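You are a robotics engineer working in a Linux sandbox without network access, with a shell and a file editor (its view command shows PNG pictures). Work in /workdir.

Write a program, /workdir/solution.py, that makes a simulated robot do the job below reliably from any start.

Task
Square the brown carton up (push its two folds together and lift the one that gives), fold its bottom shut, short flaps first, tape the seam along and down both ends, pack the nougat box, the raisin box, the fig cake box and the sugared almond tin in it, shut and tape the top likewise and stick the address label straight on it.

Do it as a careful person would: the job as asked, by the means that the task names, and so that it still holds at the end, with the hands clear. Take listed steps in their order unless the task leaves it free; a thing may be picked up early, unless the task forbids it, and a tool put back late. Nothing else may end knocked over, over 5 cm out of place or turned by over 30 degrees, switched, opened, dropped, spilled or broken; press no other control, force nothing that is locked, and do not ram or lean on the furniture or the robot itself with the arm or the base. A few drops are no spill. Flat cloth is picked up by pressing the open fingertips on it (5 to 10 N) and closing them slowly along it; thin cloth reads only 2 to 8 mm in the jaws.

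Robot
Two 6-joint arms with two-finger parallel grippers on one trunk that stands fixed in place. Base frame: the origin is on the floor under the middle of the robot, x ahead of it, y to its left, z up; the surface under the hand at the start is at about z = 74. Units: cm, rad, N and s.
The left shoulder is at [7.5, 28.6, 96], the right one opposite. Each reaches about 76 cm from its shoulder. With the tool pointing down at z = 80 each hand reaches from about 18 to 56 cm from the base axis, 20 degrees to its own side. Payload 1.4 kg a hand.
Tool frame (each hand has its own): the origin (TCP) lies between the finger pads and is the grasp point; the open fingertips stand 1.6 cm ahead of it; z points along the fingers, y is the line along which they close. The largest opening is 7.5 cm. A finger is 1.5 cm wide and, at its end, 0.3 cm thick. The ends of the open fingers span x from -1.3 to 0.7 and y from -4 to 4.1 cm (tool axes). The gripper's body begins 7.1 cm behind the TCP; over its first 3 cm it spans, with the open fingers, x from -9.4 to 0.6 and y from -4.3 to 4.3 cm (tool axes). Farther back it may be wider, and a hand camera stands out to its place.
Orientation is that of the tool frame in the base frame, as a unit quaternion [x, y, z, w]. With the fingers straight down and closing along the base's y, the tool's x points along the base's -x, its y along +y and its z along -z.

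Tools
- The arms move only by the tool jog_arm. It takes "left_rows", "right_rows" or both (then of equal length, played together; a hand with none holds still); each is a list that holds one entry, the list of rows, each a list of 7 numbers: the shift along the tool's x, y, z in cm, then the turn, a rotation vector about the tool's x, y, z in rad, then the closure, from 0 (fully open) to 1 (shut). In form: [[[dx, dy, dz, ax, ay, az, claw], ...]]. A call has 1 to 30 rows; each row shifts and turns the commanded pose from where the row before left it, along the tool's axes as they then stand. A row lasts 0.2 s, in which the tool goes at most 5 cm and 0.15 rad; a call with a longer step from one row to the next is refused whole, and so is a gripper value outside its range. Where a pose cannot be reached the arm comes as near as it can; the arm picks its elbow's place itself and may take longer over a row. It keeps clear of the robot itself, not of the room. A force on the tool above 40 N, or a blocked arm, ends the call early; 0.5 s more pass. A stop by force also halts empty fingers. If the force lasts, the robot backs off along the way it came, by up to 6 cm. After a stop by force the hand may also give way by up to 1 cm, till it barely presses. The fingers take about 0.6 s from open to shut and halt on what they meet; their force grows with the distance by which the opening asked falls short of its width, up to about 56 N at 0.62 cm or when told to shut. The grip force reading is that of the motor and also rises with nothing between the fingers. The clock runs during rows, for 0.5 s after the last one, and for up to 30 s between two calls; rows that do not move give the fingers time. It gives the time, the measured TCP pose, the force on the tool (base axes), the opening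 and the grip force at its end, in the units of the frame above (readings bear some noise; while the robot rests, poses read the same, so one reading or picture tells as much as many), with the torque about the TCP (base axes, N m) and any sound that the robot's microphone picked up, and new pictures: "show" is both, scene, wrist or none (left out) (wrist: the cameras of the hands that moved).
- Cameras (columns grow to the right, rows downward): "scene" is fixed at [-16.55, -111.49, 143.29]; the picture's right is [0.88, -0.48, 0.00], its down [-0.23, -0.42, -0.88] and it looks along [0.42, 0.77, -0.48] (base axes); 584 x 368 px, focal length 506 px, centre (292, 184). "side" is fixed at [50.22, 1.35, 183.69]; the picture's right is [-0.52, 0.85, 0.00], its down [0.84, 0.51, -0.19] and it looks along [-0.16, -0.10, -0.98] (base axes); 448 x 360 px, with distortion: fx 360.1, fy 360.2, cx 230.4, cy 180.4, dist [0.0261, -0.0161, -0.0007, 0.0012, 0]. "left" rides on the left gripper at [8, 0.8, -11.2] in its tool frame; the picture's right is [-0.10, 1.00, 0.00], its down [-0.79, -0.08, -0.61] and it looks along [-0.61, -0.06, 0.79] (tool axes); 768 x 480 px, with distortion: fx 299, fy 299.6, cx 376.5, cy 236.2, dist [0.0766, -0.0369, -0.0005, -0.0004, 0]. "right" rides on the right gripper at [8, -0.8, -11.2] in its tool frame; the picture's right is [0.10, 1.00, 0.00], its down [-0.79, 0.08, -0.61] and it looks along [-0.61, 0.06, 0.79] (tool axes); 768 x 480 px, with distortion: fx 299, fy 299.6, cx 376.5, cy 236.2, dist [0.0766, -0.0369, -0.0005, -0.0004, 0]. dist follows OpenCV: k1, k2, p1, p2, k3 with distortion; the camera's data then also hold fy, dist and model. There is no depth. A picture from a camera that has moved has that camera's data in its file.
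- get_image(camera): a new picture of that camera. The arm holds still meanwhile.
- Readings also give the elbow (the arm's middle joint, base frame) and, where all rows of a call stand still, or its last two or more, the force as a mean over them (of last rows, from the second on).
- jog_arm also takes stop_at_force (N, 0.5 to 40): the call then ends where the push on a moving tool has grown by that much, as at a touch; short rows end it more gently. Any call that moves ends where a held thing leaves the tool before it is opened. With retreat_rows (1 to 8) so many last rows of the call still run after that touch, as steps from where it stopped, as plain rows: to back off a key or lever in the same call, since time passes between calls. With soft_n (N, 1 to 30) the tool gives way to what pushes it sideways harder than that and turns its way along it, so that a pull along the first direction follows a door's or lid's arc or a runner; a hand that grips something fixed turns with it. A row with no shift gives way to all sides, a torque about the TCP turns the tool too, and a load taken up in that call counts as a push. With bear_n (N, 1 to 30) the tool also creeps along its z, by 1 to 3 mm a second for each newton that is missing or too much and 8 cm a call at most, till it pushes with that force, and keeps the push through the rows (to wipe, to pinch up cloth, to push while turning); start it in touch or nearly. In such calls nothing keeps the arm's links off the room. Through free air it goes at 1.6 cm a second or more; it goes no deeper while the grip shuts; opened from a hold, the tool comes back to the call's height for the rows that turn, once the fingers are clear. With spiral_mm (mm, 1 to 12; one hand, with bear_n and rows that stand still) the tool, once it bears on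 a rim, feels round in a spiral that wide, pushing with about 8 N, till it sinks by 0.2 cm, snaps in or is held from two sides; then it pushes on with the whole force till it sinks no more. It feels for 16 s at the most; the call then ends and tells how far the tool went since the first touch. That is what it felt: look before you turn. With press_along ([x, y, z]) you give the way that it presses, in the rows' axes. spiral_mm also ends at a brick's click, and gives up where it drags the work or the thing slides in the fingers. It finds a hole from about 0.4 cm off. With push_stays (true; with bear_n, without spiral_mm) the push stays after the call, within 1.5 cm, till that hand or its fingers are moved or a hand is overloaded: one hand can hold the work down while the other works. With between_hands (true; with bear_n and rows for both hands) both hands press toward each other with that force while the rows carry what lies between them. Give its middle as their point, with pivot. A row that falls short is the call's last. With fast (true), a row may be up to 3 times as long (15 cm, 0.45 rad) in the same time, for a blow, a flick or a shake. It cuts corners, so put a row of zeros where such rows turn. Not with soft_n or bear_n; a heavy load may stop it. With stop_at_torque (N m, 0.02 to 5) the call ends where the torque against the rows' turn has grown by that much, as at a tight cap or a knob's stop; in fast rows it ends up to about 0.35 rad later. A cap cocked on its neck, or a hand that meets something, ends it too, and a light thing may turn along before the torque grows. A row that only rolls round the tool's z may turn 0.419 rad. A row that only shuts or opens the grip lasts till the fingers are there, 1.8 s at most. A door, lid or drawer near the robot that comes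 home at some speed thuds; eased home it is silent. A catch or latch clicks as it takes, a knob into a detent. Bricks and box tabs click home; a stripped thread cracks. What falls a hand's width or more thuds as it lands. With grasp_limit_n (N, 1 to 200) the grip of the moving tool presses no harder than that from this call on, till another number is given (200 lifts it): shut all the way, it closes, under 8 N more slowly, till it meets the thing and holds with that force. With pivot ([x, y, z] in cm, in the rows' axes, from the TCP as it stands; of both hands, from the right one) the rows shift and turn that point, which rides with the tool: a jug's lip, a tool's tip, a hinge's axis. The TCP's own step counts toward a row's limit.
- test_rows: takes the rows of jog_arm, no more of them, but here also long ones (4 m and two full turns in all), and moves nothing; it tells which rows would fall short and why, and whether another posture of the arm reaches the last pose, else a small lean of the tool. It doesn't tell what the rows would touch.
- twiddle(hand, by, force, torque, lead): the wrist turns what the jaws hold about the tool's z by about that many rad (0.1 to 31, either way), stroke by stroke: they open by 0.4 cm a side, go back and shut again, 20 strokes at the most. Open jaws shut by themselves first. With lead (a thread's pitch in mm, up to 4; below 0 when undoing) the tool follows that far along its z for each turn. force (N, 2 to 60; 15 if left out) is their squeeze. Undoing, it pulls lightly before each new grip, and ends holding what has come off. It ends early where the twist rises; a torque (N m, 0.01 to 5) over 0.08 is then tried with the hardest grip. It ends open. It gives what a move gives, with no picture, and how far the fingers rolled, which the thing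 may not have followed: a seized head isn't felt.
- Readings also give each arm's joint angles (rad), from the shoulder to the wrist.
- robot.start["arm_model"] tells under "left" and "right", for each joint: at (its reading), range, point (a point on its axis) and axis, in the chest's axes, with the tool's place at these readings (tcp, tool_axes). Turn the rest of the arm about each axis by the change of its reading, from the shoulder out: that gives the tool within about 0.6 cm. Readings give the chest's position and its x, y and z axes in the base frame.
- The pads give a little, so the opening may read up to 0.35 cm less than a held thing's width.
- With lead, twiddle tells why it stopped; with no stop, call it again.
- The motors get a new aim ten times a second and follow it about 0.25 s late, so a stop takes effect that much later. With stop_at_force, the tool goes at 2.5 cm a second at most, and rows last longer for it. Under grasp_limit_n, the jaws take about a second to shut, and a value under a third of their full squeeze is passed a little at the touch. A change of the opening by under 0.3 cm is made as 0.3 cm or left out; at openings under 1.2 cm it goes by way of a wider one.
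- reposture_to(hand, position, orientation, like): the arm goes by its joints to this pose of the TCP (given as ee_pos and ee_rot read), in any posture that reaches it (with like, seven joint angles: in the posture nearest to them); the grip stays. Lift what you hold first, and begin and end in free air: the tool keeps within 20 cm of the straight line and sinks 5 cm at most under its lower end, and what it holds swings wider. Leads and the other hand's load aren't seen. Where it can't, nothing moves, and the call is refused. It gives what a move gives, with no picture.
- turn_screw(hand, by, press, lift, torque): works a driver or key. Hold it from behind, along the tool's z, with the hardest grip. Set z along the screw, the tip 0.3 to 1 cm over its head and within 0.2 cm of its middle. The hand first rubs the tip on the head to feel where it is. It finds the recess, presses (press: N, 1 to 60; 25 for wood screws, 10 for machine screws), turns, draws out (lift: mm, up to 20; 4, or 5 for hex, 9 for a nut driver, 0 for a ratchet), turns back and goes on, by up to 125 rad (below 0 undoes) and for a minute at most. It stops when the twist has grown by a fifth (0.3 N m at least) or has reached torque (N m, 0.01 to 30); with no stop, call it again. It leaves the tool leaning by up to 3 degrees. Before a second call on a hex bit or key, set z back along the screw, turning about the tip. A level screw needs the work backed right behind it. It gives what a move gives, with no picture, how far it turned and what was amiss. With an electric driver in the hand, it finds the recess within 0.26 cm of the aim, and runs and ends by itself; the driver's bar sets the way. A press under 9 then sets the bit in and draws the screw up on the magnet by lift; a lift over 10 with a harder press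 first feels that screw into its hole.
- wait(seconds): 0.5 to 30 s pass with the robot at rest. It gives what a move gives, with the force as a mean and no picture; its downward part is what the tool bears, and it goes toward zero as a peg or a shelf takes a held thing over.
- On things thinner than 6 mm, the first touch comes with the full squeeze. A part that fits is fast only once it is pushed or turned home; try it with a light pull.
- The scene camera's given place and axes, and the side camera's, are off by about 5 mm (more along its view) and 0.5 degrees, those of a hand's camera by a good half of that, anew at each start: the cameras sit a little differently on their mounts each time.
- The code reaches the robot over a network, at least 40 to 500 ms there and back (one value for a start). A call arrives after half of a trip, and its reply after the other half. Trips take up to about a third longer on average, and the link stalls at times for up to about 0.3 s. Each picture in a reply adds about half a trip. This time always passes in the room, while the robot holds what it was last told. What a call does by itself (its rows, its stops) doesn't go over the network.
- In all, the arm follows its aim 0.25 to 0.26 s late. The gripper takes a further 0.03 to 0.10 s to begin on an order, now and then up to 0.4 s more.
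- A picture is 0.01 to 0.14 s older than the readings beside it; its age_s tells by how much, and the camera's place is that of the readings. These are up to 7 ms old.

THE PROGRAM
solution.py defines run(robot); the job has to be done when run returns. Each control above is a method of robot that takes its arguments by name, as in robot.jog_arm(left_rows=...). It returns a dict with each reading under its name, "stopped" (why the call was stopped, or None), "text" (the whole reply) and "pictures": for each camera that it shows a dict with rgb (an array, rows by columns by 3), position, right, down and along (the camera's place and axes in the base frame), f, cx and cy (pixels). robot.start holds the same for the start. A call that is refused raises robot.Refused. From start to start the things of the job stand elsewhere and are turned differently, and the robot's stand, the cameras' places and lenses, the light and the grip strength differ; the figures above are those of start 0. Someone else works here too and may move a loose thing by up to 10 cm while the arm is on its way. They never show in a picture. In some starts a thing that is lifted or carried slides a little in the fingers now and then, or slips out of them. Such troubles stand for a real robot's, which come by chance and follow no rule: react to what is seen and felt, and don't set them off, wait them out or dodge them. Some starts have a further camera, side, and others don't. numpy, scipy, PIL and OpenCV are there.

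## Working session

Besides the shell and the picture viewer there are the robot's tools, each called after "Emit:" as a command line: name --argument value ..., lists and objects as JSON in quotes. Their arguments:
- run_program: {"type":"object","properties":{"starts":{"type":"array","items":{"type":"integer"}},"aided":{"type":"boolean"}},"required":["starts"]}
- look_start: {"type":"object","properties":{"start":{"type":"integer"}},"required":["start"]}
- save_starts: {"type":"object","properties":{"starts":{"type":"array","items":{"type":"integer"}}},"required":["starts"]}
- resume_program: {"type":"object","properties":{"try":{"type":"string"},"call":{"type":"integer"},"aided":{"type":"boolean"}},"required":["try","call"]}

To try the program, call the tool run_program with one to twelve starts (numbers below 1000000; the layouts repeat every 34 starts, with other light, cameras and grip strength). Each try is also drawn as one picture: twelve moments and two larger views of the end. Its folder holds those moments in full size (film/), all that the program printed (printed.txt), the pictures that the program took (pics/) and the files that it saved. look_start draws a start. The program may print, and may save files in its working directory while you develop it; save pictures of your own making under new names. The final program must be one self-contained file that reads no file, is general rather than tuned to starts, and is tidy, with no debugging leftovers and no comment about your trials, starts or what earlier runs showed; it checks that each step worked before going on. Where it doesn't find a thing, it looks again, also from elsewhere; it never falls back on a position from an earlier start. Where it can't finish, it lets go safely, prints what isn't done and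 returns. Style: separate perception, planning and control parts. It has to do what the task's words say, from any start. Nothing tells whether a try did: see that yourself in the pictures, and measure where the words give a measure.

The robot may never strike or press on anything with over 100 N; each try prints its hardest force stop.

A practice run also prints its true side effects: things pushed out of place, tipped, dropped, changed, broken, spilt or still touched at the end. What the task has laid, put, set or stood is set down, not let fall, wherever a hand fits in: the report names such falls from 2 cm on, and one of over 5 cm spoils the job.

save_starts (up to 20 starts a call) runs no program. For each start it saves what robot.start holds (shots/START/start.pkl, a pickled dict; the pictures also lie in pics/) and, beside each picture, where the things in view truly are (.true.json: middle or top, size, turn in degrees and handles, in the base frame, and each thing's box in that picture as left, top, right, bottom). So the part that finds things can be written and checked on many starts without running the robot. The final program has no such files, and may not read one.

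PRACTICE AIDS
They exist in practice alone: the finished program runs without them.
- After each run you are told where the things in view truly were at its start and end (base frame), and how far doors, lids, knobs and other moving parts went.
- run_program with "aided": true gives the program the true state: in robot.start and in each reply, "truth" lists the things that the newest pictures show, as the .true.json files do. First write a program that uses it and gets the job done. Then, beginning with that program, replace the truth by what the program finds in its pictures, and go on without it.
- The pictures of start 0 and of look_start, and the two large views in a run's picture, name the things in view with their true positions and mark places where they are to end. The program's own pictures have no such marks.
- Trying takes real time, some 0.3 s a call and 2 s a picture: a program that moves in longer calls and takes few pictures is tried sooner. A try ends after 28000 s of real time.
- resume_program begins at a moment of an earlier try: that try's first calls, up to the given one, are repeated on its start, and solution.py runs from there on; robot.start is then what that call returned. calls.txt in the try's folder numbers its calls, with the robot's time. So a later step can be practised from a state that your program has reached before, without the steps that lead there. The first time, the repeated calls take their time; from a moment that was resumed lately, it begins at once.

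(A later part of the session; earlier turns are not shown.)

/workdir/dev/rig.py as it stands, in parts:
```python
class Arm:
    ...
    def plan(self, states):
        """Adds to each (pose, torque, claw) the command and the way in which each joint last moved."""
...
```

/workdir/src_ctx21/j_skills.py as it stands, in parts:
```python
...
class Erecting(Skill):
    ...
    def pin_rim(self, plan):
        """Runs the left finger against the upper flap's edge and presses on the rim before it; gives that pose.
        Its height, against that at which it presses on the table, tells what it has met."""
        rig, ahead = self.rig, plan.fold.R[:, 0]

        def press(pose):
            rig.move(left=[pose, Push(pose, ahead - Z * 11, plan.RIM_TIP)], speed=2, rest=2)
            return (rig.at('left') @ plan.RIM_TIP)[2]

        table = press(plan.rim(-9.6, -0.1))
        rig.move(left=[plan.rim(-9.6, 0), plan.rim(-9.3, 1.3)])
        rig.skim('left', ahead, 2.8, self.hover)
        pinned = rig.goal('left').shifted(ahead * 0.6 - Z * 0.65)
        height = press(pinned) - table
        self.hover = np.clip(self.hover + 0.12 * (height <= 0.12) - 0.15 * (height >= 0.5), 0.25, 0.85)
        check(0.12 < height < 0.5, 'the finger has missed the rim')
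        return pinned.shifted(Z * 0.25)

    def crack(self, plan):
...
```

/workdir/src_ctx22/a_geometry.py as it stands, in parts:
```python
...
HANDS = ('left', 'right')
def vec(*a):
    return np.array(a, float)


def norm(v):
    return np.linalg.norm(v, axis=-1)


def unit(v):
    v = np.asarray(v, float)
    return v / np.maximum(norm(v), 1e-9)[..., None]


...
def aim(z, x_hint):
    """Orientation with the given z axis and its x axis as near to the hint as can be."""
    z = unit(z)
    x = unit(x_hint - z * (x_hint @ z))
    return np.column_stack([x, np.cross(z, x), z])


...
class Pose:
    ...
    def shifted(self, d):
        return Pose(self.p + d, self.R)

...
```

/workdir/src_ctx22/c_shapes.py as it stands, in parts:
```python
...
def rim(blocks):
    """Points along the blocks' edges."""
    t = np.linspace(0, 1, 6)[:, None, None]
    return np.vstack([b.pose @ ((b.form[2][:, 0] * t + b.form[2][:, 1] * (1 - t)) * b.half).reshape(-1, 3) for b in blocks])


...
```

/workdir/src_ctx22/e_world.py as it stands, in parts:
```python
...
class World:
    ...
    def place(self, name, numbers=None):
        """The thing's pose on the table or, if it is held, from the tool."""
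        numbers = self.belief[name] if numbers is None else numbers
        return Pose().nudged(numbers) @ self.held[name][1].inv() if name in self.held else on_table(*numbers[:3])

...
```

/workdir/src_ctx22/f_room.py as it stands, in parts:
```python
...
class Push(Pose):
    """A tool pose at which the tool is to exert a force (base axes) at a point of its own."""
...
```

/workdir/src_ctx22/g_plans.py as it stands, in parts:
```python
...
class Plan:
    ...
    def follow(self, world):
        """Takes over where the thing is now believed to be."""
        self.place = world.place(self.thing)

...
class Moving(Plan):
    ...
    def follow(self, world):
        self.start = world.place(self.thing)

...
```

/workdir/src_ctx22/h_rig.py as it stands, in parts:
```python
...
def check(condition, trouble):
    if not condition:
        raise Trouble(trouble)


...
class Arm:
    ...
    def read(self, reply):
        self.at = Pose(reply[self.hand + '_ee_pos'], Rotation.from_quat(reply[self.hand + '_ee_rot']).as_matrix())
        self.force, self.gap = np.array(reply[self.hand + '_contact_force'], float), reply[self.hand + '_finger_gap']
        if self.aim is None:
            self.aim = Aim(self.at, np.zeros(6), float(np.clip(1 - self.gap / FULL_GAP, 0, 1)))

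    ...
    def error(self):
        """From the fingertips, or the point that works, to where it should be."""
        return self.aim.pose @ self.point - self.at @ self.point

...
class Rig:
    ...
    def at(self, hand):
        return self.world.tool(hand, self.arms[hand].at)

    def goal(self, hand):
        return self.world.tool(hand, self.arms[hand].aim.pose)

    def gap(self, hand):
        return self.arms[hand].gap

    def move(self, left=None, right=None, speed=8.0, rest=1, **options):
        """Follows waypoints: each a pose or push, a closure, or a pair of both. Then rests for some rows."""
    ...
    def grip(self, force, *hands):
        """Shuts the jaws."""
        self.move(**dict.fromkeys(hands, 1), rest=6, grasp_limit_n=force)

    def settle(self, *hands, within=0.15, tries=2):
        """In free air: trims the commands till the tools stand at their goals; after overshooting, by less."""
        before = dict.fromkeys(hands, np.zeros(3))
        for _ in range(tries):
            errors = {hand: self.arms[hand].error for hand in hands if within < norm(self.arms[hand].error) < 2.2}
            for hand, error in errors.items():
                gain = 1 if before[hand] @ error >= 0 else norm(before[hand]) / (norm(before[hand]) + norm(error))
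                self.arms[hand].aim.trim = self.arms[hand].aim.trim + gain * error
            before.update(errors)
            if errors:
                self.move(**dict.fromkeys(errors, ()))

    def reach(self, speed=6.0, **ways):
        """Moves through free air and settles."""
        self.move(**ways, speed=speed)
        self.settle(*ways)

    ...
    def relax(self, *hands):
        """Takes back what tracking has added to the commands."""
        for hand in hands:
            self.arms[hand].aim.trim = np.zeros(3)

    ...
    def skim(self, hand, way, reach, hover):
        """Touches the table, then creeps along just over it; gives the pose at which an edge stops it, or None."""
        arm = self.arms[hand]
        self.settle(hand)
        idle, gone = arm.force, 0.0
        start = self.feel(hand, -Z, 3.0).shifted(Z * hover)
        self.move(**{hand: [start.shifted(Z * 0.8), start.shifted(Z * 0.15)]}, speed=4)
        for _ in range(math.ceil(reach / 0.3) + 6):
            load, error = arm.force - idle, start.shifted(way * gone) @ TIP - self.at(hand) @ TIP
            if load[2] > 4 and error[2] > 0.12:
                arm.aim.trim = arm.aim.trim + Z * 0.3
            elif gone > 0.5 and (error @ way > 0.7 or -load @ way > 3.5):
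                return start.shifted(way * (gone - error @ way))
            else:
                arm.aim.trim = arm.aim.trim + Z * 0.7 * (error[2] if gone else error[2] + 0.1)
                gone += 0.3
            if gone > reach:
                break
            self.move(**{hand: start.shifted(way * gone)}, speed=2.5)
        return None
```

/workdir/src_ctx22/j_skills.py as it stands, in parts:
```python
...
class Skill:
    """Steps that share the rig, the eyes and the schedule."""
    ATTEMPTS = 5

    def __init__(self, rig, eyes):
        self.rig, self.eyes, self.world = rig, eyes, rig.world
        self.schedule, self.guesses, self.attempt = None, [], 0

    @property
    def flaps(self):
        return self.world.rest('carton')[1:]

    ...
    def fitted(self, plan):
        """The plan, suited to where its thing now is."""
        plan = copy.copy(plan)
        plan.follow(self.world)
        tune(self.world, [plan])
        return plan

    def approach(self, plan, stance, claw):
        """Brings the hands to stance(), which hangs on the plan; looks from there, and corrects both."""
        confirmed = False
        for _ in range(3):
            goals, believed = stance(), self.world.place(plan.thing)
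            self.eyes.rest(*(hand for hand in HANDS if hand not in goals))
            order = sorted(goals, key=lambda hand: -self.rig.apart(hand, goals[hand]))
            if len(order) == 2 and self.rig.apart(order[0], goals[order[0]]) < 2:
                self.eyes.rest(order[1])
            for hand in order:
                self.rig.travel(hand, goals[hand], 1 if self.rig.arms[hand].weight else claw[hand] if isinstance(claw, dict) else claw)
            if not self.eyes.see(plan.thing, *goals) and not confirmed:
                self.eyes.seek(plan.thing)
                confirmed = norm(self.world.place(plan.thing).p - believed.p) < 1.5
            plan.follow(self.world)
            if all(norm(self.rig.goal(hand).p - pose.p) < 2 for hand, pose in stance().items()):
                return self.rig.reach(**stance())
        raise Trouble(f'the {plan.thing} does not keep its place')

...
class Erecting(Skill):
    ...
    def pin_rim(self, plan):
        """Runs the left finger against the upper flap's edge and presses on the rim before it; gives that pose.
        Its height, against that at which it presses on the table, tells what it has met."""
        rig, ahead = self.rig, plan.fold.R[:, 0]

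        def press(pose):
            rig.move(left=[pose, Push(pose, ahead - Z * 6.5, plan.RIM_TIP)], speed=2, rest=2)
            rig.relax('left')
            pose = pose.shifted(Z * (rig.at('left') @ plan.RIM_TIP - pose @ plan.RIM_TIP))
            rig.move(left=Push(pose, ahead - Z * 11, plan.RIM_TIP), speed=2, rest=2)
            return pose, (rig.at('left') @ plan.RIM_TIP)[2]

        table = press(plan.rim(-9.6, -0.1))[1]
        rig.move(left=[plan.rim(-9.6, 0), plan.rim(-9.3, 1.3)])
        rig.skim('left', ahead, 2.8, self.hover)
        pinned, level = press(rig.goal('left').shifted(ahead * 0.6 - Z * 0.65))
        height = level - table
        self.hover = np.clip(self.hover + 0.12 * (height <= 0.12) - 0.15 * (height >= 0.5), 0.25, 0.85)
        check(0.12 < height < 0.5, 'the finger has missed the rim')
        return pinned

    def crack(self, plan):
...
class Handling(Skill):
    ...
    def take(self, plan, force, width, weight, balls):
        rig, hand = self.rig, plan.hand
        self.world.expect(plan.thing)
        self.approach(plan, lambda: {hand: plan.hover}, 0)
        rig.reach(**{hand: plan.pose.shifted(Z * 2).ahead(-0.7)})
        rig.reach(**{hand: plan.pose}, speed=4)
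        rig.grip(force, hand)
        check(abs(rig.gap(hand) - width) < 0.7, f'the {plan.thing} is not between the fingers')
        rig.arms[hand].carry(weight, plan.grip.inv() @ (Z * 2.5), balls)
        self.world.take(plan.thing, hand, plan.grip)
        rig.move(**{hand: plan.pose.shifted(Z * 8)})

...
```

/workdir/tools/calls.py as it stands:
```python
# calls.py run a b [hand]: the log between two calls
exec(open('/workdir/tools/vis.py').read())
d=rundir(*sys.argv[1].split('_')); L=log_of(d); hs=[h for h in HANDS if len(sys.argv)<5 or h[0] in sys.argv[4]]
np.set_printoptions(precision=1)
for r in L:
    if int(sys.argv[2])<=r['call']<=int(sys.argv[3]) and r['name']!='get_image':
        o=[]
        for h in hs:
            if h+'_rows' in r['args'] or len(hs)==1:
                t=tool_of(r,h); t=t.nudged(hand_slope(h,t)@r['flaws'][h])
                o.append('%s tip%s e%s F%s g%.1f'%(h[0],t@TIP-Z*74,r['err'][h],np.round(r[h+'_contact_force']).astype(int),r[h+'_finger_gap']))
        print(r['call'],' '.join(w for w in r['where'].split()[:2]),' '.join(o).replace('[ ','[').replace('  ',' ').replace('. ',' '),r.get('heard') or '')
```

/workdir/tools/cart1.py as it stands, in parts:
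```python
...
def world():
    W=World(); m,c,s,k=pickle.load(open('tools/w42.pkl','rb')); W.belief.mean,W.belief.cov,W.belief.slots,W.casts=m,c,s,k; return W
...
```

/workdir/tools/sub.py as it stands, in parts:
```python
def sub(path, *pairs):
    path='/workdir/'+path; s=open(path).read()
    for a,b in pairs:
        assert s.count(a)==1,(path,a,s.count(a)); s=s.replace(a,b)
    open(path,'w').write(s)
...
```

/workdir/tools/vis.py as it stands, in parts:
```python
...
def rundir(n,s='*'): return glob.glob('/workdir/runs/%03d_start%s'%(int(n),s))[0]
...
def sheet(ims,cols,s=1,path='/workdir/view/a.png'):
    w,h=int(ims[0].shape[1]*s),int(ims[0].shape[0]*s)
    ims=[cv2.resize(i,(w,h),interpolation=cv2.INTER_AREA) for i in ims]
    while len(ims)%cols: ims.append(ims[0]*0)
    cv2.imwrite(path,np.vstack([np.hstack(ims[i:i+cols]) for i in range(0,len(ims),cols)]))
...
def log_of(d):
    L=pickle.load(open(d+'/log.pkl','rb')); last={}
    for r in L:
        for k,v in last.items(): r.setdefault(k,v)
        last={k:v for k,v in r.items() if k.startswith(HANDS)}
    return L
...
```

```bash
cd /workdir && grep -E "^#(3[0-9]|[4-9][0-9]|10[0-1]) " runs/121_start13/trace.txt | cut -c1-170; echo; grep -E "^#(2[3-9]|[3-5][0-9]) " runs/121_start17/trace.txt | cut -c1-170; echo; grep -E "^#(5[4-8][0-9]) " runs/121_start15/trace.txt | cut -c1-170; python3 tools/calls.py 121_15 556 568 l | cut -c1-150;  python3 tools/calls.py 121_13 74 84 l | cut -c1-150; ls runs/121_start15 | head -30
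```

```text
#45 see nougat box lss [48.3 15 -95.7] -> [48.1 15.4 -95.9] 31 0.64 TRUE [45.2 10.2 75.2] y-97.0 t0 0s
#55 TROUBLE the nougat box is not between the fingers take:2566 take_goods:2598 park:2628 TRUE [51.1 -15.2 74.7] z-axis 81/-0 sh 88 T[0 0 nan 0] B[0 0 nan 0]
#55 RETRY after None
#64 see carton lrss [50.9 -15.4 80.4] -> [51.1 -15.4 80.5] 185 0.80 TRUE [51.1 -15.3 74.7] z-axis 81/-0 sh 88 T[nan nan nan nan] B[0 0 nan 0] 0s
#68 see nougat box lss [48.1 15.4 -95.9] -> [45.6 8.6 73.8] 40 0.82 TRUE [45.7 8.5 75.2] y-106.0 t0 1s
#73 see nougat box lss [45.6 8.6 73.8] -> [45.6 8.6 73.9] 44 0.81 TRUE [45.7 8.5 75.2] y-106.0 t0 0s
#81 TROUBLE the nougat box is not between the fingers take:2566 take_goods:2598 park:2628 TRUE [51.1 -15.2 74.7] z-axis 81/-0 sh 88 T[0 0 nan 0] B[0 0 nan 0]
#81 RETRY after None
#90 see carton lrss [51.1 -15.4 80.4] -> [51.2 -15.4 80.5] 186 0.80 TRUE [51.1 -15.3 74.7] z-axis 81/-0 sh 88 T[nan nan nan nan] B[0 0 nan 0] 0s
#94 see nougat box lss [45.6 8.6 73.9] -> [45.6 8.6 73.7] 41 0.79 TRUE [45.7 8.5 75.2] y-106.0 t0 0s

#26 see fig cake box lss [41.1 -1.8 -72.3] -> [41 -1.5 -72.5] 34 0.89 TRUE [40.7 -1.2 75.5] y-72.0 t0 0s
#33 TROUBLE the fig cake box is not between the fingers take:2566 take_goods:2598 park:2628 TRUE [50.9 -28.6 74.7] z-axis -0/0 sh 88 T[0 nan nan 0] B[0 0 -0 0]
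#33 RETRY after None
#42 see carton lrss [51.2 -28.9 -0.5] -> [51.3 -29 -1 ] 184 0.77 TRUE [51 -28.6 74.6] z-axis -0/0 sh 88 T[nan 0 -0 nan] B[0 0 -0 0] 0s
#46 see fig cake box lss [41 -1.5 -72.6] -> [43.5 7.5 -75 ] 23 0.84 TRUE [43.2 7.5 75.5] y-74.0 t0 1s
#50 see fig cake box lss [43.5 7.5 -75 ] -> [43.5 7.5 -74.1] 30 0.87 TRUE [43.2 7.5 75.5] y-74.0 t0 0s

#552 colour red 0.23
#552 == mark 15 sim 890 real 1591
#552 >> pack the fig cake box
#556 see fig cake box lss [36 41 0] -> [36.1 40.9 0 ] 32 0.90 TRUE [35.9 41 75.5] y0.0 t0 0s
#565 TROUBLE the fig cake box is not between the fingers take:2566 take_goods:2598 park:2628 TRUE [42 -1.8 79.1] yaw -124 sh 1 up[1 -1 -1 -1] low[90 nan 90 90]
#565 RETRY after None
#574 see carton lrss [41.9 -2.6 55.8 0.7 -0.4 0.2 2.3 0.2] -> [42 -2.4 55.5 0.1 -0.2 2 1.1 0.9] 142 0.80 TRUE [42 -1.9 79.1] yaw -124 sh 1 up[1 -1 -1 -1] low[90 nan 90 na
#578 see fig cake box lss [36.1 40.9 0 ] -> [34.4 37.1 -6.7] 35 0.90 TRUE [34.2 37.3 75.5] y-7.0 t0 0s
#582 see fig cake box lss [34.4 37.1 -6.7] -> [34.4 37.1 -6.9] 29 0.88 TRUE [34.2 37.3 75.5] y-7.0 t0 0s
557 approach:2265 take:2562 l tip[36 41  7.7] e[0.1 -0.1 0.2] F[0 1 0] g7.5 
558 approach:2265 take:2562 l tip[36 40.9 7.7] e[0.1 -0  0.2] F[0 1 0] g7.5 
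559 approach:2265 take:2562 l tip[36.2 41  7.9] e[-0.1 -0  0 ] F[-1 0 0] g7.5 
560 take:2563 take_goods:2598 l tip[36.1 41.1 3.9] e[-0 -0.1 -0.3] F[0 0 0] g7.5 
561 take:2563 take_goods:2598 l tip[36.2 41  3.6] e[-0.1 -0.1 -0 ] F[0 1 0] g7.5 
562 take:2564 take_goods:2598 l tip[36.2 41.1 2.5] e[-0.1 -0.2 -1.6] F[0 1 14] g7.5 
563 take:2564 take_goods:2598 l tip[36.3 41  2.4] e[-0.2 -0.1 -1.5] F[0 1 22] g7.5 
564 take:2564 take_goods:2598 l tip[36.3 41  2.2] e[-0.2 -0.1 -1.3] F[-1 2 31] g7.5 
565 take:2565 take_goods:2598 l tip[36.3 39.3 2.1] e[-0.2 1.6 -1.2] F[0 0 31] g3.4 
566 back_off:2227 insist:2206 l tip[36.6 39.2 2.8] e[-0.3 0.1 -0.1] F[-1 0 0] g2.0 
567 back_off:2228 insist:2206 l tip[36.6 39.3 2.8] e[-0.3 -0.1 -0.2] F[1 0 0] g0.0 
568 back_off:2239 insist:2206 l tip[36.6 39.9 10.6] e[-0.1 -0.1 0.2] F[0 0 -1] g0.0 
74 approach:2265 take:2562 l tip[46 10.9 7.5] e[0.3 -0.1 0.3] F[-2 1 0] g7.5 
75 approach:2265 take:2562 l tip[46.6 10.7 7.8] e[-0.3 0.1 -0.1] F[-2 -1 0] g7.5 
76 approach:2265 take:2562 l tip[46.6 10.7 7.8] e[-0.3 0.1 -0.1] F[-1 0 0] g7.5 
77 take:2563 take_goods:2598 l tip[45.9 10.1 3.7] e[0.1 -0.1 -0.1] F[1 0 2] g7.5 
78 take:2563 take_goods:2598 l tip[45.9 10  3.7] e[0.1 -0.1 -0.1] F[-2 1 2] g7.5 
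79 take:2563 take_goods:2598 l tip[45.9 10  3.7] e[0.1 -0 -0.1] F[-3 1 3] g7.5 
80 take:2564 take_goods:2598 l tip[46 10  3.5] e[0 -0.2 -2.6] F[-8 4 14] g7.4 
81 take:2565 take_goods:2598 l tip[48.2 9.2 3 ] e[-2.2 0.6 -2 ] F[0 2 8] g0.0 
82 back_off:2227 insist:2206 l tip[48.4 9.2 3.3] e[-0.2 0.1 0.2] F[0 0 0] g0.0 
83 back_off:2228 insist:2206 l tip[48.4 9.2 3.3] e[-0.2 0.1 0.2] F[0 0 -1] g0.0 
84 back_off:2239 insist:2206 l tip[48.4 10.8 10.9] e[-0  0  0.2] F[0 -1 0] g0.0 
c002_right.json
c002_right.png
c004_left.json
c004_left.png
c006_right.json
c006_right.png
c008_left.json
c008_left.png
c010_right.json
c010_right.png
c012_left.json
c012_left.png
c014_right.json
c014_right.png
c016_left.json
c016_left.png
c018_right.json
c018_right.png
c020_left.json
c020_left.png
c021_scene.json
c021_scene.png
c022_side.json
c022_side.png
c024_left.json
c024_left.png
c025_scene.json
c025_scene.png
c026_side.json
c026_side.png
```

```bash
cd /workdir && ls runs/121_start15 | grep -E "c5(5|7|8)[0-9].*png" | tr '\n' ' '; ls runs/121_start13 | grep -E "c0(4|7)[0-9].*png" | tr '\n' ' '; python3 - <<'EOF'
exec(open('/workdir/tools/vis.py').read())
f=lambda p:cv2.resize(cv2.imread(glob.glob(p)[0]),(768,480))
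sheet([f('runs/121_start15/c55[3-6]_left.png'),f('runs/121_start15/c57[5-8]_left.png'),f('runs/121_start13/c04[2-5]_left.png'),f('runs/121_start13/c07[0-3]_left.png')],2,0.8)
EOF
```

```text
c552_left.png c554_left.png c555_scene.png c556_side.png c571_left.png c572_right.png c573_scene.png c574_side.png c576_left.png c577_scene.png c578_side.png c580_left.png c581_scene.png c582_side.png c043_left.png c044_scene.png c045_side.png c071_left.png c072_scene.png c073_side.png 
```

View /workdir/view/a.png

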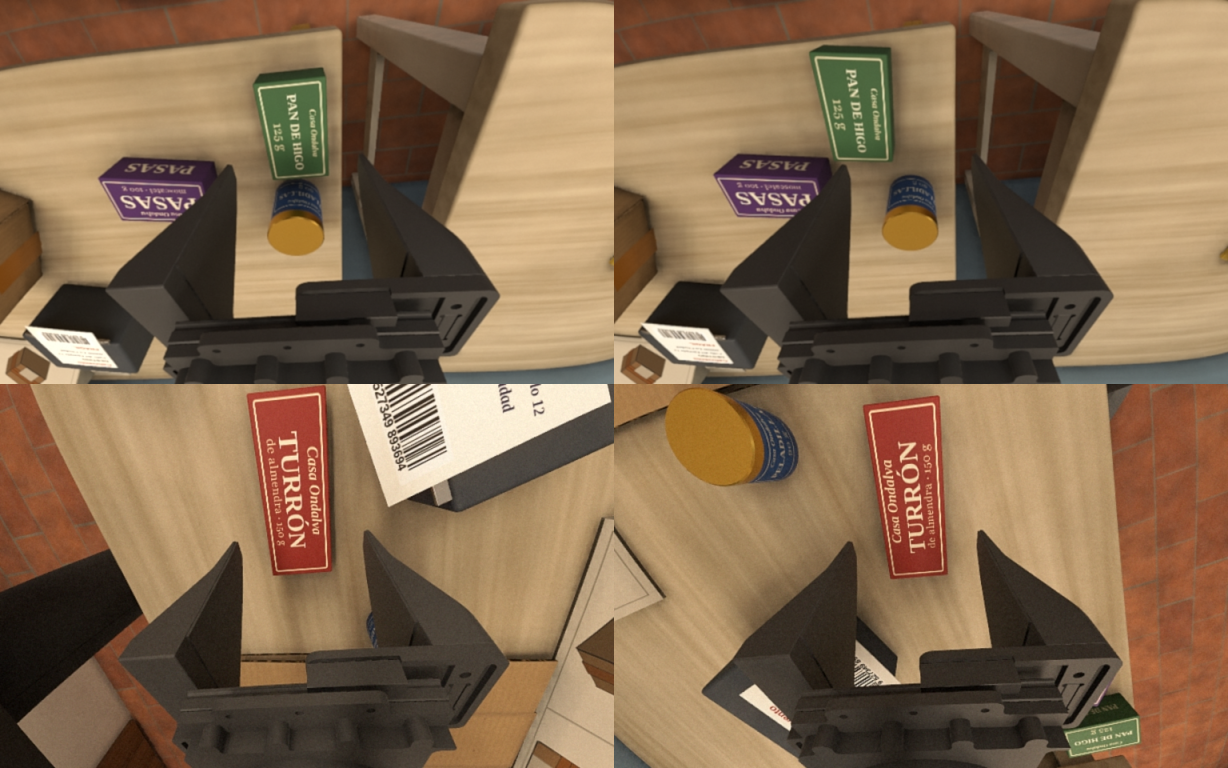

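```bash
cd /workdir && grep -E "^#(44[0-9]|4[5-9][0-9]|5[01][0-9]) " runs/121_start12/trace.txt | cut -c1-190; grep -n "gun" runs/121_start12/trace.txt | head -8 | cut -c1-150; python3 tools/calls.py 121_12 448 458 r | cut -c1-150; python3 - <<'EOF'
exec(open('/workdir/tools/vis.py').read())
L=log_of(rundir(121,12))
for r in L:
    if r['call']>445:
        for t in r.get('truth') or []:
            if 'gun' in t['name']: print(r['call'],t['centre'],t.get('yaw'),t.get('tilt'))
        if r.get('heard'): print(r['call'],r['heard'])
EOF
```

```text
#440 see carton lss [51.8 -11.4 -0.2 -1.7 90 88 90 88 ] -> [52 -11.5 1.3 -1.8 90 89.1 90.1 86.6] 90 0.75 TRUE [52 -11.8 86.4] yaw 1 sh -2 up[90 90 90 90] low[nan -1 -0 nan] 0s
#442 heard rip
#444 heard rip
#447 heard snap
#453 see carton lss [52.6 -11.5 1.3 -1.8 90 89.1 90.1 86.6] -> [52.4 -11.4 2.9 -2.3 89.9 91 90.1 86.4] 97 0.79 TRUE [52.5 -11.6 86.4] yaw 3 sh -2 up[90 90 90 90] low[nan -1 -0 nan] 0s
#453 == mark 11 sim 729 real 1356
#453 >> put the tape gun back
#454 !! stopped in row 11 (right hand): the held thing left the tool; the commanded pose is now the measured one set_down:2586 put_back:2797 insist:2202
#454 heard thud
#454 TROUBLE stopped in row 11 (right hand): the held thing left the tool; the commanded pose is now the measured one set_down:2586 put_back:2797 insist:2202 TRUE [51.3 -3.8 86.4] yaw 5 sh -
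#454 RETRY after None
#468 see carton lrss [52.4 -11.4 2.9 -2.3 89.9 91 90.1 86.4] -> [51 -2.4 16.5 -1.8 89.9 90.3 90.2 92.8] 157 0.82 TRUE [51.1 -2.5 86.4] yaw 16 sh -2 up[90 90 90 90] low[nan 2 0 nan] 2s
#474 see gun lrss [60.8 -27.3 -24.9] -> NONE 4s
#480 see gun lrss [60.8 -27.3 -24.9] -> NONE 4s
#486 see gun lrss [60.8 -27.3 -24.9] -> NONE 4s
#492 see gun lrss [60.8 -27.3 -24.9] -> NONE 4s
#498 see gun lrss [60.8 -27.3 -24.9] -> NONE 4s
#504 see gun lrss [60.8 -27.3 -24.9] -> NONE 3s
#510 see gun lrss [60.8 -27.3 -24.9] -> NONE 4s
#516 see gun lrss [60.8 -27.3 -24.9] -> NONE 4s
#516 END 11 put the tape gun back Trouble('the gun is not to be seen') run:3062 insist:2209 recover:2212 seek:2157
#516 == mark end sim 824 real 1483
6:#22 find gun [64 -55.4 -14.3] 13s
56:#368 see gun rss [63.7 -55.2 -14.3] -> [63.7 -55.3 -14.3] 81 0.83 TRUE [60.1 -55.4 76.9] y-14.0 t0 0s
57:#385 see carton lrss [44.8 -11.4 0.5 -2.5 86.2 52.6 86.6 49.7] -> [44.8 -11.4 -0.1 -2.4 86.1 52.4 86.8 50.7] 132 0.80 TRUE [44.8 -11.6 86.4] yaw -1
59:#406 see carton lrss [44.5 -11.4 -0.1 -2.4 90 88 90 88 ] -> [44.8 -11.4 -0.1 -2.1 90 88.2 89.9 86.7] 106 0.83 TRUE [44.8 -11.6 86.4] yaw -0 sh -2 u
63:#417 see carton lrss [44.8 -11.4 -0.1 -2.1 90 88 90 88 ] -> [44.9 -11.4 -0.2 -1.7 90 88.4 89.8 87.7] 105 0.82 TRUE [44.8 -11.6 86.4] yaw -0 sh -2 u
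73:#453 >> put the tape gun back
79:#474 see gun lrss [60.8 -27.3 -24.9] -> NONE 4s
80:#480 see gun lrss [60.8 -27.3 -24.9] -> NONE 4s
448 roll:2676 lay_near_leg:2788 r tip[28 -9.9 28.3] e[0.3 0.1 0.3] F[1 0 -4] g2.2 
449 roll:2677 lay_near_leg:2788 r tip[27.8 -9.8 35.6] e[0.3 -0.1 0.2] F[1 0 -5] g2.2 
450 lay_near_leg:2790 tape:2716 r tip[27.8 -9.8 35.6] e[0.4 0 0.2] F[0 0 -5] g2.2 
454 set_down:2586 put_back:2797 r tip[51.8 -26.6 29.9] e[0 0 0.] F[-2 1 -2] g0.0 thud
455 back_off:2227 insist:2206 r tip[51.8 -26.6 30 ] e[-0 -0.1 -0 ] F[0 1 0] g0.0 
456 back_off:2228 insist:2206 r tip[51.8 -26.6 30 ] e[-0 -0.1 -0 ] F[0 -1 1] g0.0 
457 back_off:2239 insist:2206 r tip[51.8 -26.6 30 ] e[-0 -0.1 -0 ] F[0 0 0] g0.0 
458 back_off:2227 insist:2206 r tip[52.9 -26.4 32.1] e[-1 -0.2 -1.7] F[1 1 0] g0.0 
446 [33.8, -11.6, 98.9] 1.0 89
447 [35.2, -11.7, 99.7] 1.0 89
447 snap
448 [32.1, -12.0, 99.5] 0.0 89
449 [31.9, -11.8, 106.9] 0.0 89
450 [31.9, -11.8, 106.9] 0.0 89
451 [31.9, -11.8, 106.9] 0.0 89
452 [31.9, -11.8, 106.9] 0.0 89
453 [31.9, -11.8, 106.9] 0.0 89
454 thud
```

View /workdir/runs/121_start12/film.png

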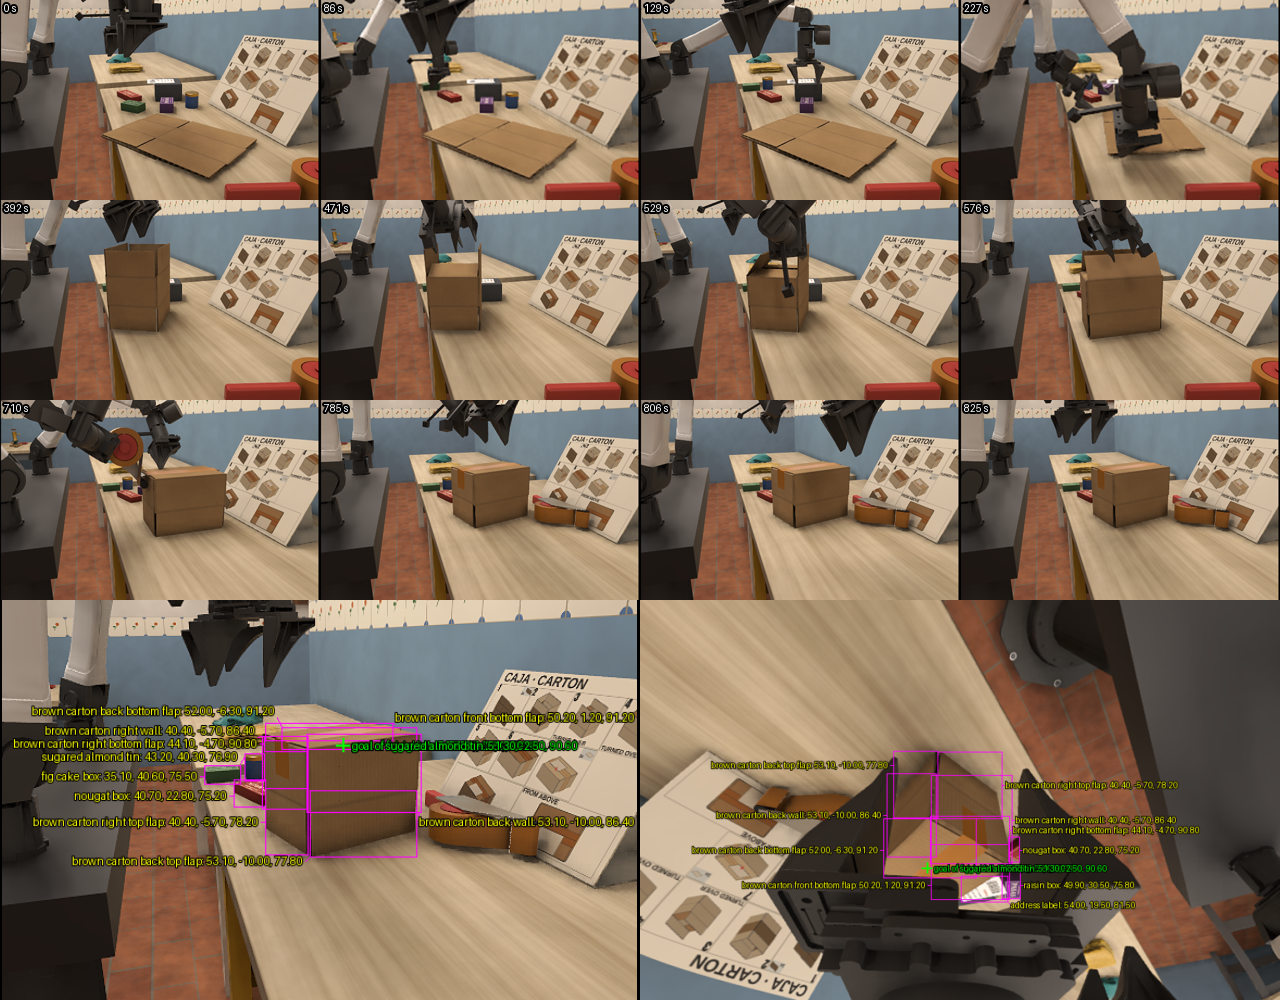

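```bash
cd /workdir && cat > /tmp/e5.py <<'EOF'
exec(open('/workdir/tools/sub.py').read())
sub('src/j_skills.py',
("""            rig.move(left=[pose, Push(pose, ahead - Z * 6.5, plan.RIM_TIP)], speed=2, rest=2)
            rig.relax('left')
            pose = pose.shifted(Z * (rig.at('left') @ plan.RIM_TIP - pose @ plan.RIM_TIP))
            rig.move(left=Push(pose, ahead - Z * 11, plan.RIM_TIP), speed=2, rest=2)
            return pose, (rig.at('left') @ plan.RIM_TIP)[2]

        table = press(plan.rim(-9.6, -0.1))[1]
""","""            rig.move(left=[pose, Push(pose, ahead - Z * 6.5, plan.RIM_TIP)], speed=2, rest=2)
            return (rig.at('left') @ plan.RIM_TIP)[2]

        table = press(plan.rim(-9.6, -0.1))
"""),
("""        pinned, level = press(rig.goal('left').shifted(ahead * 0.6 - Z * 0.65))
        height = level - table
        self.hover = np.clip(self.hover + 0.12 * (height <= 0.12) - 0.15 * (height >= 0.5), 0.25, 0.85)
        check(0.12 < height < 0.5, 'the finger has missed the rim')
        return pinned
""","""        pinned = rig.goal('left').shifted(ahead * 0.6 - Z * 0.65)
        height = press(pinned) - table
        self.hover = np.clip(self.hover + 0.1 * (height <= 0.1) - 0.1 * (height >= 0.5), 0.3, 0.8)
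        check(0.1 < height < 0.5, 'the finger has missed the rim')
        return pinned.shifted(Z * 0.4)
"""),
("""            plan.follow(self.world)
            if all(norm(self.rig.goal(hand).p""","""            kept = (believed.gap(self.world.place(plan.thing)) < vec(2.5, 0.4)).all()
            check(kept or plan.thing == 'carton', f'the {plan.thing} has been moved')
            plan.follow(self.world)
            if all(norm(self.rig.goal(hand).p"""),
("""        rig.reach(**{hand: plan.pose}, speed=4)
        rig.grip(force, hand)
""","""        rig.move(**{hand: plan.pose}, speed=4)
        check(rig.arms[hand].error[2] > -1.0, f'the fingers do not get down beside the {plan.thing}')
        rig.settle(hand)
        rig.grip(force, hand)
"""),
("    ATTEMPTS = 5\n","    ATTEMPTS = 6\n"))
sub('src/h_rig.py',
("""        self.move(**{hand: [start.shifted(Z * 0.8), start.shifted(Z * 0.15)]}, speed=4)
        for _ in range(math.ceil(reach / 0.3) + 6):
""","""        for _ in range(3):
            self.move(**{hand: [start.shifted(Z * 0.8), start.shifted(Z * 0.15)]}, speed=4)
            if arm.error[2] < 0.25:
                break
            arm.aim.trim = arm.aim.trim + Z * arm.error[2]
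        for _ in range(math.ceil(reach / 0.3) + 9):
"""),
("""                gone += 0.3
""","""                gone += 0.3 * (gone < 1 or error[2] > -0.2)
"""),
("""            errors = {hand: self.arms[hand].error for hand in hands if within < norm(self.arms[hand].error) < 2.2}
""","""            errors = {hand: arm.error for hand, arm in self.arms.items()
                      if hand in hands and within < norm(arm.error) < 2.2 and arm.force @ unit(arm.error) > -10}
"""))
EOF
python3 /tmp/e5.py && cat > /tmp/q3.py <<'EOF'
exec(open('/workdir/tools/vis.py').read())
from collections import defaultdict
E=defaultdict(list); G=defaultdict(int)
for d in sorted(glob.glob('runs/12[01]_start*')):
    try: L=[r for r in log_of(d) if r['name']=='jog_arm' and 'err' in r]
    except Exception: continue
    prev=None; n=0
    for r in L:
        w=r['where'].split()
        if w[0].startswith('take:') and w[0]!=prev:
            h='left' if 'left_rows' in r['args'] else 'right'; E[d[5:8],w[0],h].append(r['err'][h][2])
        if w[0]==prev:
            for h in HANDS:
                if h+'_rows' in p['args'] and 0.15<norm(p['err'][h])<2.2 and np.array(p[h+'_contact_force'])@unit(p['err'][h])<-10 and len(r['args'].get(h+'_rows',[[]])[0])==2: G[d[5:8],w[0]]+=1
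        prev=w[0]; p=r
for k,v in sorted(E.items()): print(k,len(v),np.round(np.percentile(v,[0,3,10,50,100]),2))
print(dict(G))
EOF
python3 /tmp/q3.py; sed -n 255,308p src/e_world.py
```

```text
('120', 'take:2553', 'left') 64 [-0.6  -0.51 -0.45 -0.19  0.5 ]
('120', 'take:2553', 'right') 17 [-0.51 -0.5  -0.42 -0.03  0.19]
('120', 'take:2554', 'left') 64 [-0.48 -0.37 -0.28 -0.07  0.12]
('120', 'take:2554', 'right') 17 [-0.28 -0.26 -0.23  0.01  0.43]
('120', 'take:2555', 'left') 64 [-0.23 -0.21 -0.    0.21  0.52]
('120', 'take:2555', 'right') 17 [-0.09 -0.09 -0.03  0.14  0.44]
('120', 'take:2559', 'left') 64 [-0.13 -0.07  0.07  0.21  0.6 ]
('120', 'take:2559', 'right') 17 [-0.3  -0.2  -0.08  0.13  0.52]
('121', 'take:2563', 'left') 83 [-0.57 -0.47 -0.42 -0.14  0.18]
('121', 'take:2563', 'right') 19 [-0.33 -0.23 -0.13  0.04  0.26]
('121', 'take:2564', 'left') 83 [-2.62 -1.59 -0.36 -0.1   0.4 ]
('121', 'take:2564', 'right') 19 [-0.36 -0.33 -0.2  -0.01  0.52]
('121', 'take:2565', 'left') 82 [-2.04 -0.79 -0.09  0.19  0.59]
('121', 'take:2565', 'right') 19 [-0.39 -0.2  -0.02  0.13  0.52]
('121', 'take:2569', 'left') 78 [-0.2  -0.08  0.03  0.25  0.73]
('121', 'take:2569', 'right') 19 [-0.1  -0.01  0.08  0.25  0.75]
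{('120', 'fold:2445'): 1, ('121', 'take:2564'): 4}
        for swing in (-0.9, -0.6, -0.3, 0.3, 0.6, 0.9):
            self.belief = copy.deepcopy(before)
            self.belief.set(name, np.r_[Z * 0.5, Y * swing], 1.5 * self.SLIDE)
            tries.append((self.fit(views, [name]), self.belief))
        fit, self.belief = max(tries, key=lambda tried: np.prod(tried[0].support(name)))
        if fit.shows(name) and fit.support(name)[0] > 1.3 * amount:
            self.learn(fit)
        else:
            self.belief = before

    def colour(self, views, paint, points):
        """The share of the points, over the views that show them, that have the colour; None if too few show."""
        shares = []
        for view in views:
            pose = self.camera(view)[0]
            uv = view.project(points, pose)
            distance = norm(points - pose.p)
            clear = np.min([block.entry(pose.p, points) for block in self.blocks()], 0) > 1 - 0.6 / distance
            shares += list(pick(view.paint(paint), uv)[view.inside(uv) & ~view.hidden(uv, distance) & clear])
        return float(np.mean(shares)) if len(shares) > len(points) / 5 else None

    def find(self, views, name):
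        """Looks for a thing all over the table; True if it is there."""
        shape, likeness, yaws, twins = LOOKS[name]
        spread = (1.5, 1.5, 1.0 if len(yaws) == 1 else 6.0)
        tries = []
        for numbers in self.search(views, name, likeness, yaws):
            for twin in twins:
                self.put(name, shape, numbers + (0, 0, twin), spread)
                tries.append((self.fit(views, [name]), numbers + (0, 0, twin)))
        tries = [(fit, numbers) for fit, numbers in tries if fit.shows(name)]
        self.shapes.pop(name, None)
        if tries:
            fit, numbers = max(tries, key=lambda tried: tried[0].score * tried[0].support(name)[1])
            self.put(name, shape, numbers, spread)
            self.learn(fit)
        return bool(tries)


def hull(shape, rest, foot):
    """The box round the carton in one of its shapes."""
    points = rim(shape(Pose(), *rest))
    return [Block(foot @ Pose((points.min(0) + points.max(0)) / 2), np.ptp(points, axis=0), 'brown')]


# For each thing: its shape, the likeness that is searched for, the yaws to try, and turns that leave the likeness alike.
LOOKS = {
    'carton': (lying_carton, partial(hull, lying_carton, ()), range(-90, 90, 6), (0, 180)),
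    'table': (table_blocks, table_blocks, [0], [0]),
    'gun': (gun_blocks, gun_blocks, range(-180, 180, 10), [0]),
    'poster': (poster_blocks, poster_blocks, range(-24, 25, 6), [0]),
    'feeder': (feeder_blocks, feeder_blocks, range(-60, 61, 12), [0]),
    **{name: (ware, ware.likeness, ware.yaws, [0]) for name, ware in GOODS.items()},
}
```

```bash
cd /workdir && (timeout 500 python3 tools/dry.py "[7]" v > /tmp/d7.txt 2>&1 &); sed -n 95,254p src/e_world.py
```

```text
        place = place or self.place(name)
        shape, rest = shape or self.shapes[name], self.rest(name) if rest is None else rest
        turn = 1.0 if name in GOODS and shape.round else 3 * spread
        self.put(name, shape, (*place.p[:2], place.yaw, *rest), (spread, spread, turn, *np.full(len(rest), 3.0)))

    def bent(self, flaps, spread=10.0):
        """The standing carton's flaps (number: angle) have been bent."""
        for flap, angle in flaps.items():
            at = self.belief.slots['carton'][4 + flap]
            self.belief.mean[at], self.belief.cov[at, at] = angle, self.belief.cov[at, at] + spread ** 2

    def guess(self, name):
        """The arguments of expect that bring the thing back, loosely, to what is now believed of it."""
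        return self.place(name), 1.5, self.shapes[name], self.rest(name).copy()

    def tumbled(self, name):
        """Guesses for a thing that may have fallen over."""
        place, spread, shape, rest = self.guess(name)
        return [(place, spread, lying, rest) for lying in ((shape, shape.tipped()) if name in GOODS else (shape,))]

    def take(self, name, hand, grip):
        """The thing rides on a tool, whose pose from it is the grip; its numbers are now how it has slid, in tool axes."""
        self.held[name] = hand, grip
        self.belief.set(name, np.zeros(6), self.SLIDE / 2)

    def remove(self, name):
        self.shapes.pop(name, None)
        self.held.pop(name, None)

    def place(self, name, numbers=None):
        """The thing's pose on the table or, if it is held, from the tool."""
        numbers = self.belief[name] if numbers is None else numbers
        return Pose().nudged(numbers) @ self.held[name][1].inv() if name in self.held else on_table(*numbers[:3])

    def swing(self, name):
        """How far a thing has turned in the jaws, if it is held."""
        return math.degrees(norm(self.belief[name][3:])) if name in self.held else 0.0

    def rest(self, name, numbers=None):
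        """The thing's numbers beyond its place: for the carton its shear and, if it stands, its flaps' angles."""
        return (self.belief[name] if numbers is None else numbers)[6 if name in self.held else 3:]

    def blocks_of(self, name, numbers=None):
        return self.shapes[name](self.place(name, numbers), *self.rest(name, numbers))

    def blocks(self, *save):
        """The blocks of all that stands on the table, save the named things."""
        return [block for name in self.shapes if name not in (*save, *self.held, 'table') for block in self.blocks_of(name)]

    def balance(self, view):
        """Takes the camera's colour cast from what the view shows of the table."""
        cast = self.casts.get(view.name, np.zeros(3))
        points = np.stack(np.meshgrid(np.arange(30, 70, 1.5), np.arange(-60, 42, 1.5), TABLE), -1).reshape(-1, 3)
        uv = view.project(points, self.camera(view)[0])
        tints = pick(view.tint, uv[view.inside(uv) & ~view.hidden(uv, 999)]) - TABLE_TINT
        for width in (0.2, 0.08):
            bare = (abs((tints - cast)[:, :2].sum(1)) < width) & (tints[:, 2] > -0.5)
            if bare.sum() > 150:
                cast = np.median(tints[bare], 0)
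        view.cast = self.casts[view.name] = cast

    def fit(self, views, names):
        """Fits the named things and the cameras to the views; gives the fit, which learn() takes over."""
        poses, camera_rows, wobbles = zip(*map(self.camera, views))
        cuts = np.cumsum([len(self.belief[name]) for name in names] + [6] * len(views))
        rows = np.vstack([self.belief.rows(name) for name in names] + list(camera_rows))
        mean = np.concatenate([self.belief[name] for name in names] + [np.zeros(6 * len(views))])
        cov = rows @ self.belief.cov @ rows.T + np.diag(np.concatenate([np.full(cuts[len(names) - 1], 0.002), *wobbles]) ** 2)
        rest = [Block(b.pose, 2 * b.half, None, b.form) for b in self.blocks(*names)]
        mounts = {v.name: (i, poses[i].inv() @ self.tool(v.name, v.tool)) for i, v in enumerate(views) if v.name in HANDS}
        built = {}

        def scene(numbers):
            groups = np.split(numbers, cuts[:-1])
            cameras, blocks = [p.nudged(v) for p, v in zip(poses, groups[len(names):])], []
            for name, group in zip(names, groups):
                key = (name, *group)
                if key not in built:
                    built[key] = self.blocks_of(name, group)
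                if name in self.held:
                    i, mount = mounts[self.held[name][0]]
                    blocks += [block.moved(cameras[i] @ mount) for block in built[key]]
                else:
                    blocks += built[key]
            return blocks + rest, cameras

        fit = Fit(views, scene, mean, cov)
        fit.owners = np.array([name for name in names for _ in self.blocks_of(name)])
        fit.numbers = dict(zip(names, np.split(fit.mean, cuts)))
        fit.revision = rows, cov, fit.mean - mean, fit.cov
        return fit

    def learn(self, fit):
        self.belief.revise(*fit.revision)

    def spare(self, points):
        """How far the points lie within the table's near and left edges."""
        return ((self.place('table').inv() @ points)[..., :2] * (1, -1)).min(-1)

    def places(self, name):
        """The places, a centimetre apart, where the thing may be."""
        grid = np.stack(np.meshgrid(np.arange(14.0, 92), np.arange(-85.0, 70), TABLE + 1), -1).reshape(-1, 3)
        if name == 'table':
            return grid[(grid[:, 0] < 45) & (grid[:, 1] > 20), :2]
        if 'table' in self.shapes:
            grid = grid[self.spare(grid) > 0]
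        for block in self.blocks(name):
            grid = grid[block.distance(grid) > 1]
        return grid[:, :2]

    def search(self, views, name, likeness, yaws):
        """The places (x, y, yaw) all over the table at which the colours best suit the likeness."""
        return search(views, [self.camera(view)[0] for view in views], likeness(on_table(0, 0)), self.places(name), yaws)

    def elsewhere(self, views, name, guesses):
        """Rounds of guesses that differ from these in their place: the same, wherever the colours suit, and all round."""
        shifted = lambda shift: [(place.shifted(shift), 2.0, shape, rest) for place, _, shape, rest in guesses]
        yield shifted(0)
        found = []
        for place, _, shape, rest in {guess[2]: guess for guess in guesses if name in LOOKS}.values():
            sought = ((partial(hull, shape, rest), place.yaw + np.arange(-60, 61, 10)) if name == 'carton' else
                      (shape.likeness, shape.yaws) if name in GOODS else LOOKS[name][1:3])
            found += [(on_table(*numbers), 2.0, shape, rest) for numbers in self.search(views, name, *sought)]
        yield found
        for reach, count in ((4.5, 5), (9, 9)):
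            yield from (shifted(reach * vec(*cos_sin(way), 0)) for way in np.arange(count) * 360 / count)

    def update(self, views, name, guesses=()):
        """Fits a thing as expected, or as in one of the guesses (arguments of expect), and elsewhere if it does not
        show well so; what the hands that look hold is fitted with it. Gives the fit if the thing shows."""
        held = [thing for thing, (hand, _) in self.held.items() if hand in [view.name for view in views]]
        for thing in held:
            self.belief.loosen(thing, self.SLIDE)
        before, tries = (self.belief, self.shapes[name]), []
        rounds = itertools.chain([guesses or [None]], self.elsewhere(views, name, guesses or [self.guess(name)]))
        for later, batch in enumerate(rounds):
            for guess in batch:
                self.belief, self.shapes[name] = copy.deepcopy(before[0]), before[1]
                if guess:
                    self.expect(name, *guess)
                if later:
                    self.belief.loosen(name, np.r_[0, 0, 0, np.full(len(self.rest(name)), 6)])
                fit = self.fit(views, [name, *held])
                amount, share = fit.support(name)
                tries.append((amount * share * (1 if later else 1.15), share, fit, self.belief, self.shapes[name]))
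            _, share, fit, self.belief, self.shapes[name] = max(tries, key=lambda tried: tried[0])
            if share > (0.6 if later < 2 else 0.5):
                break
        if not fit.shows(name):
            self.belief, self.shapes[name] = before
            return None
        self.learn(fit)
        for thing in held:
            if not fit.shows(thing):
                self.refit_held(views, thing, fit.support(thing)[0])
        return fit

    def refit_held(self, views, name, amount):
        """Tries whether more of a held thing shows if it has swung far round in the jaws."""
        before, tries = self.belief, []
```

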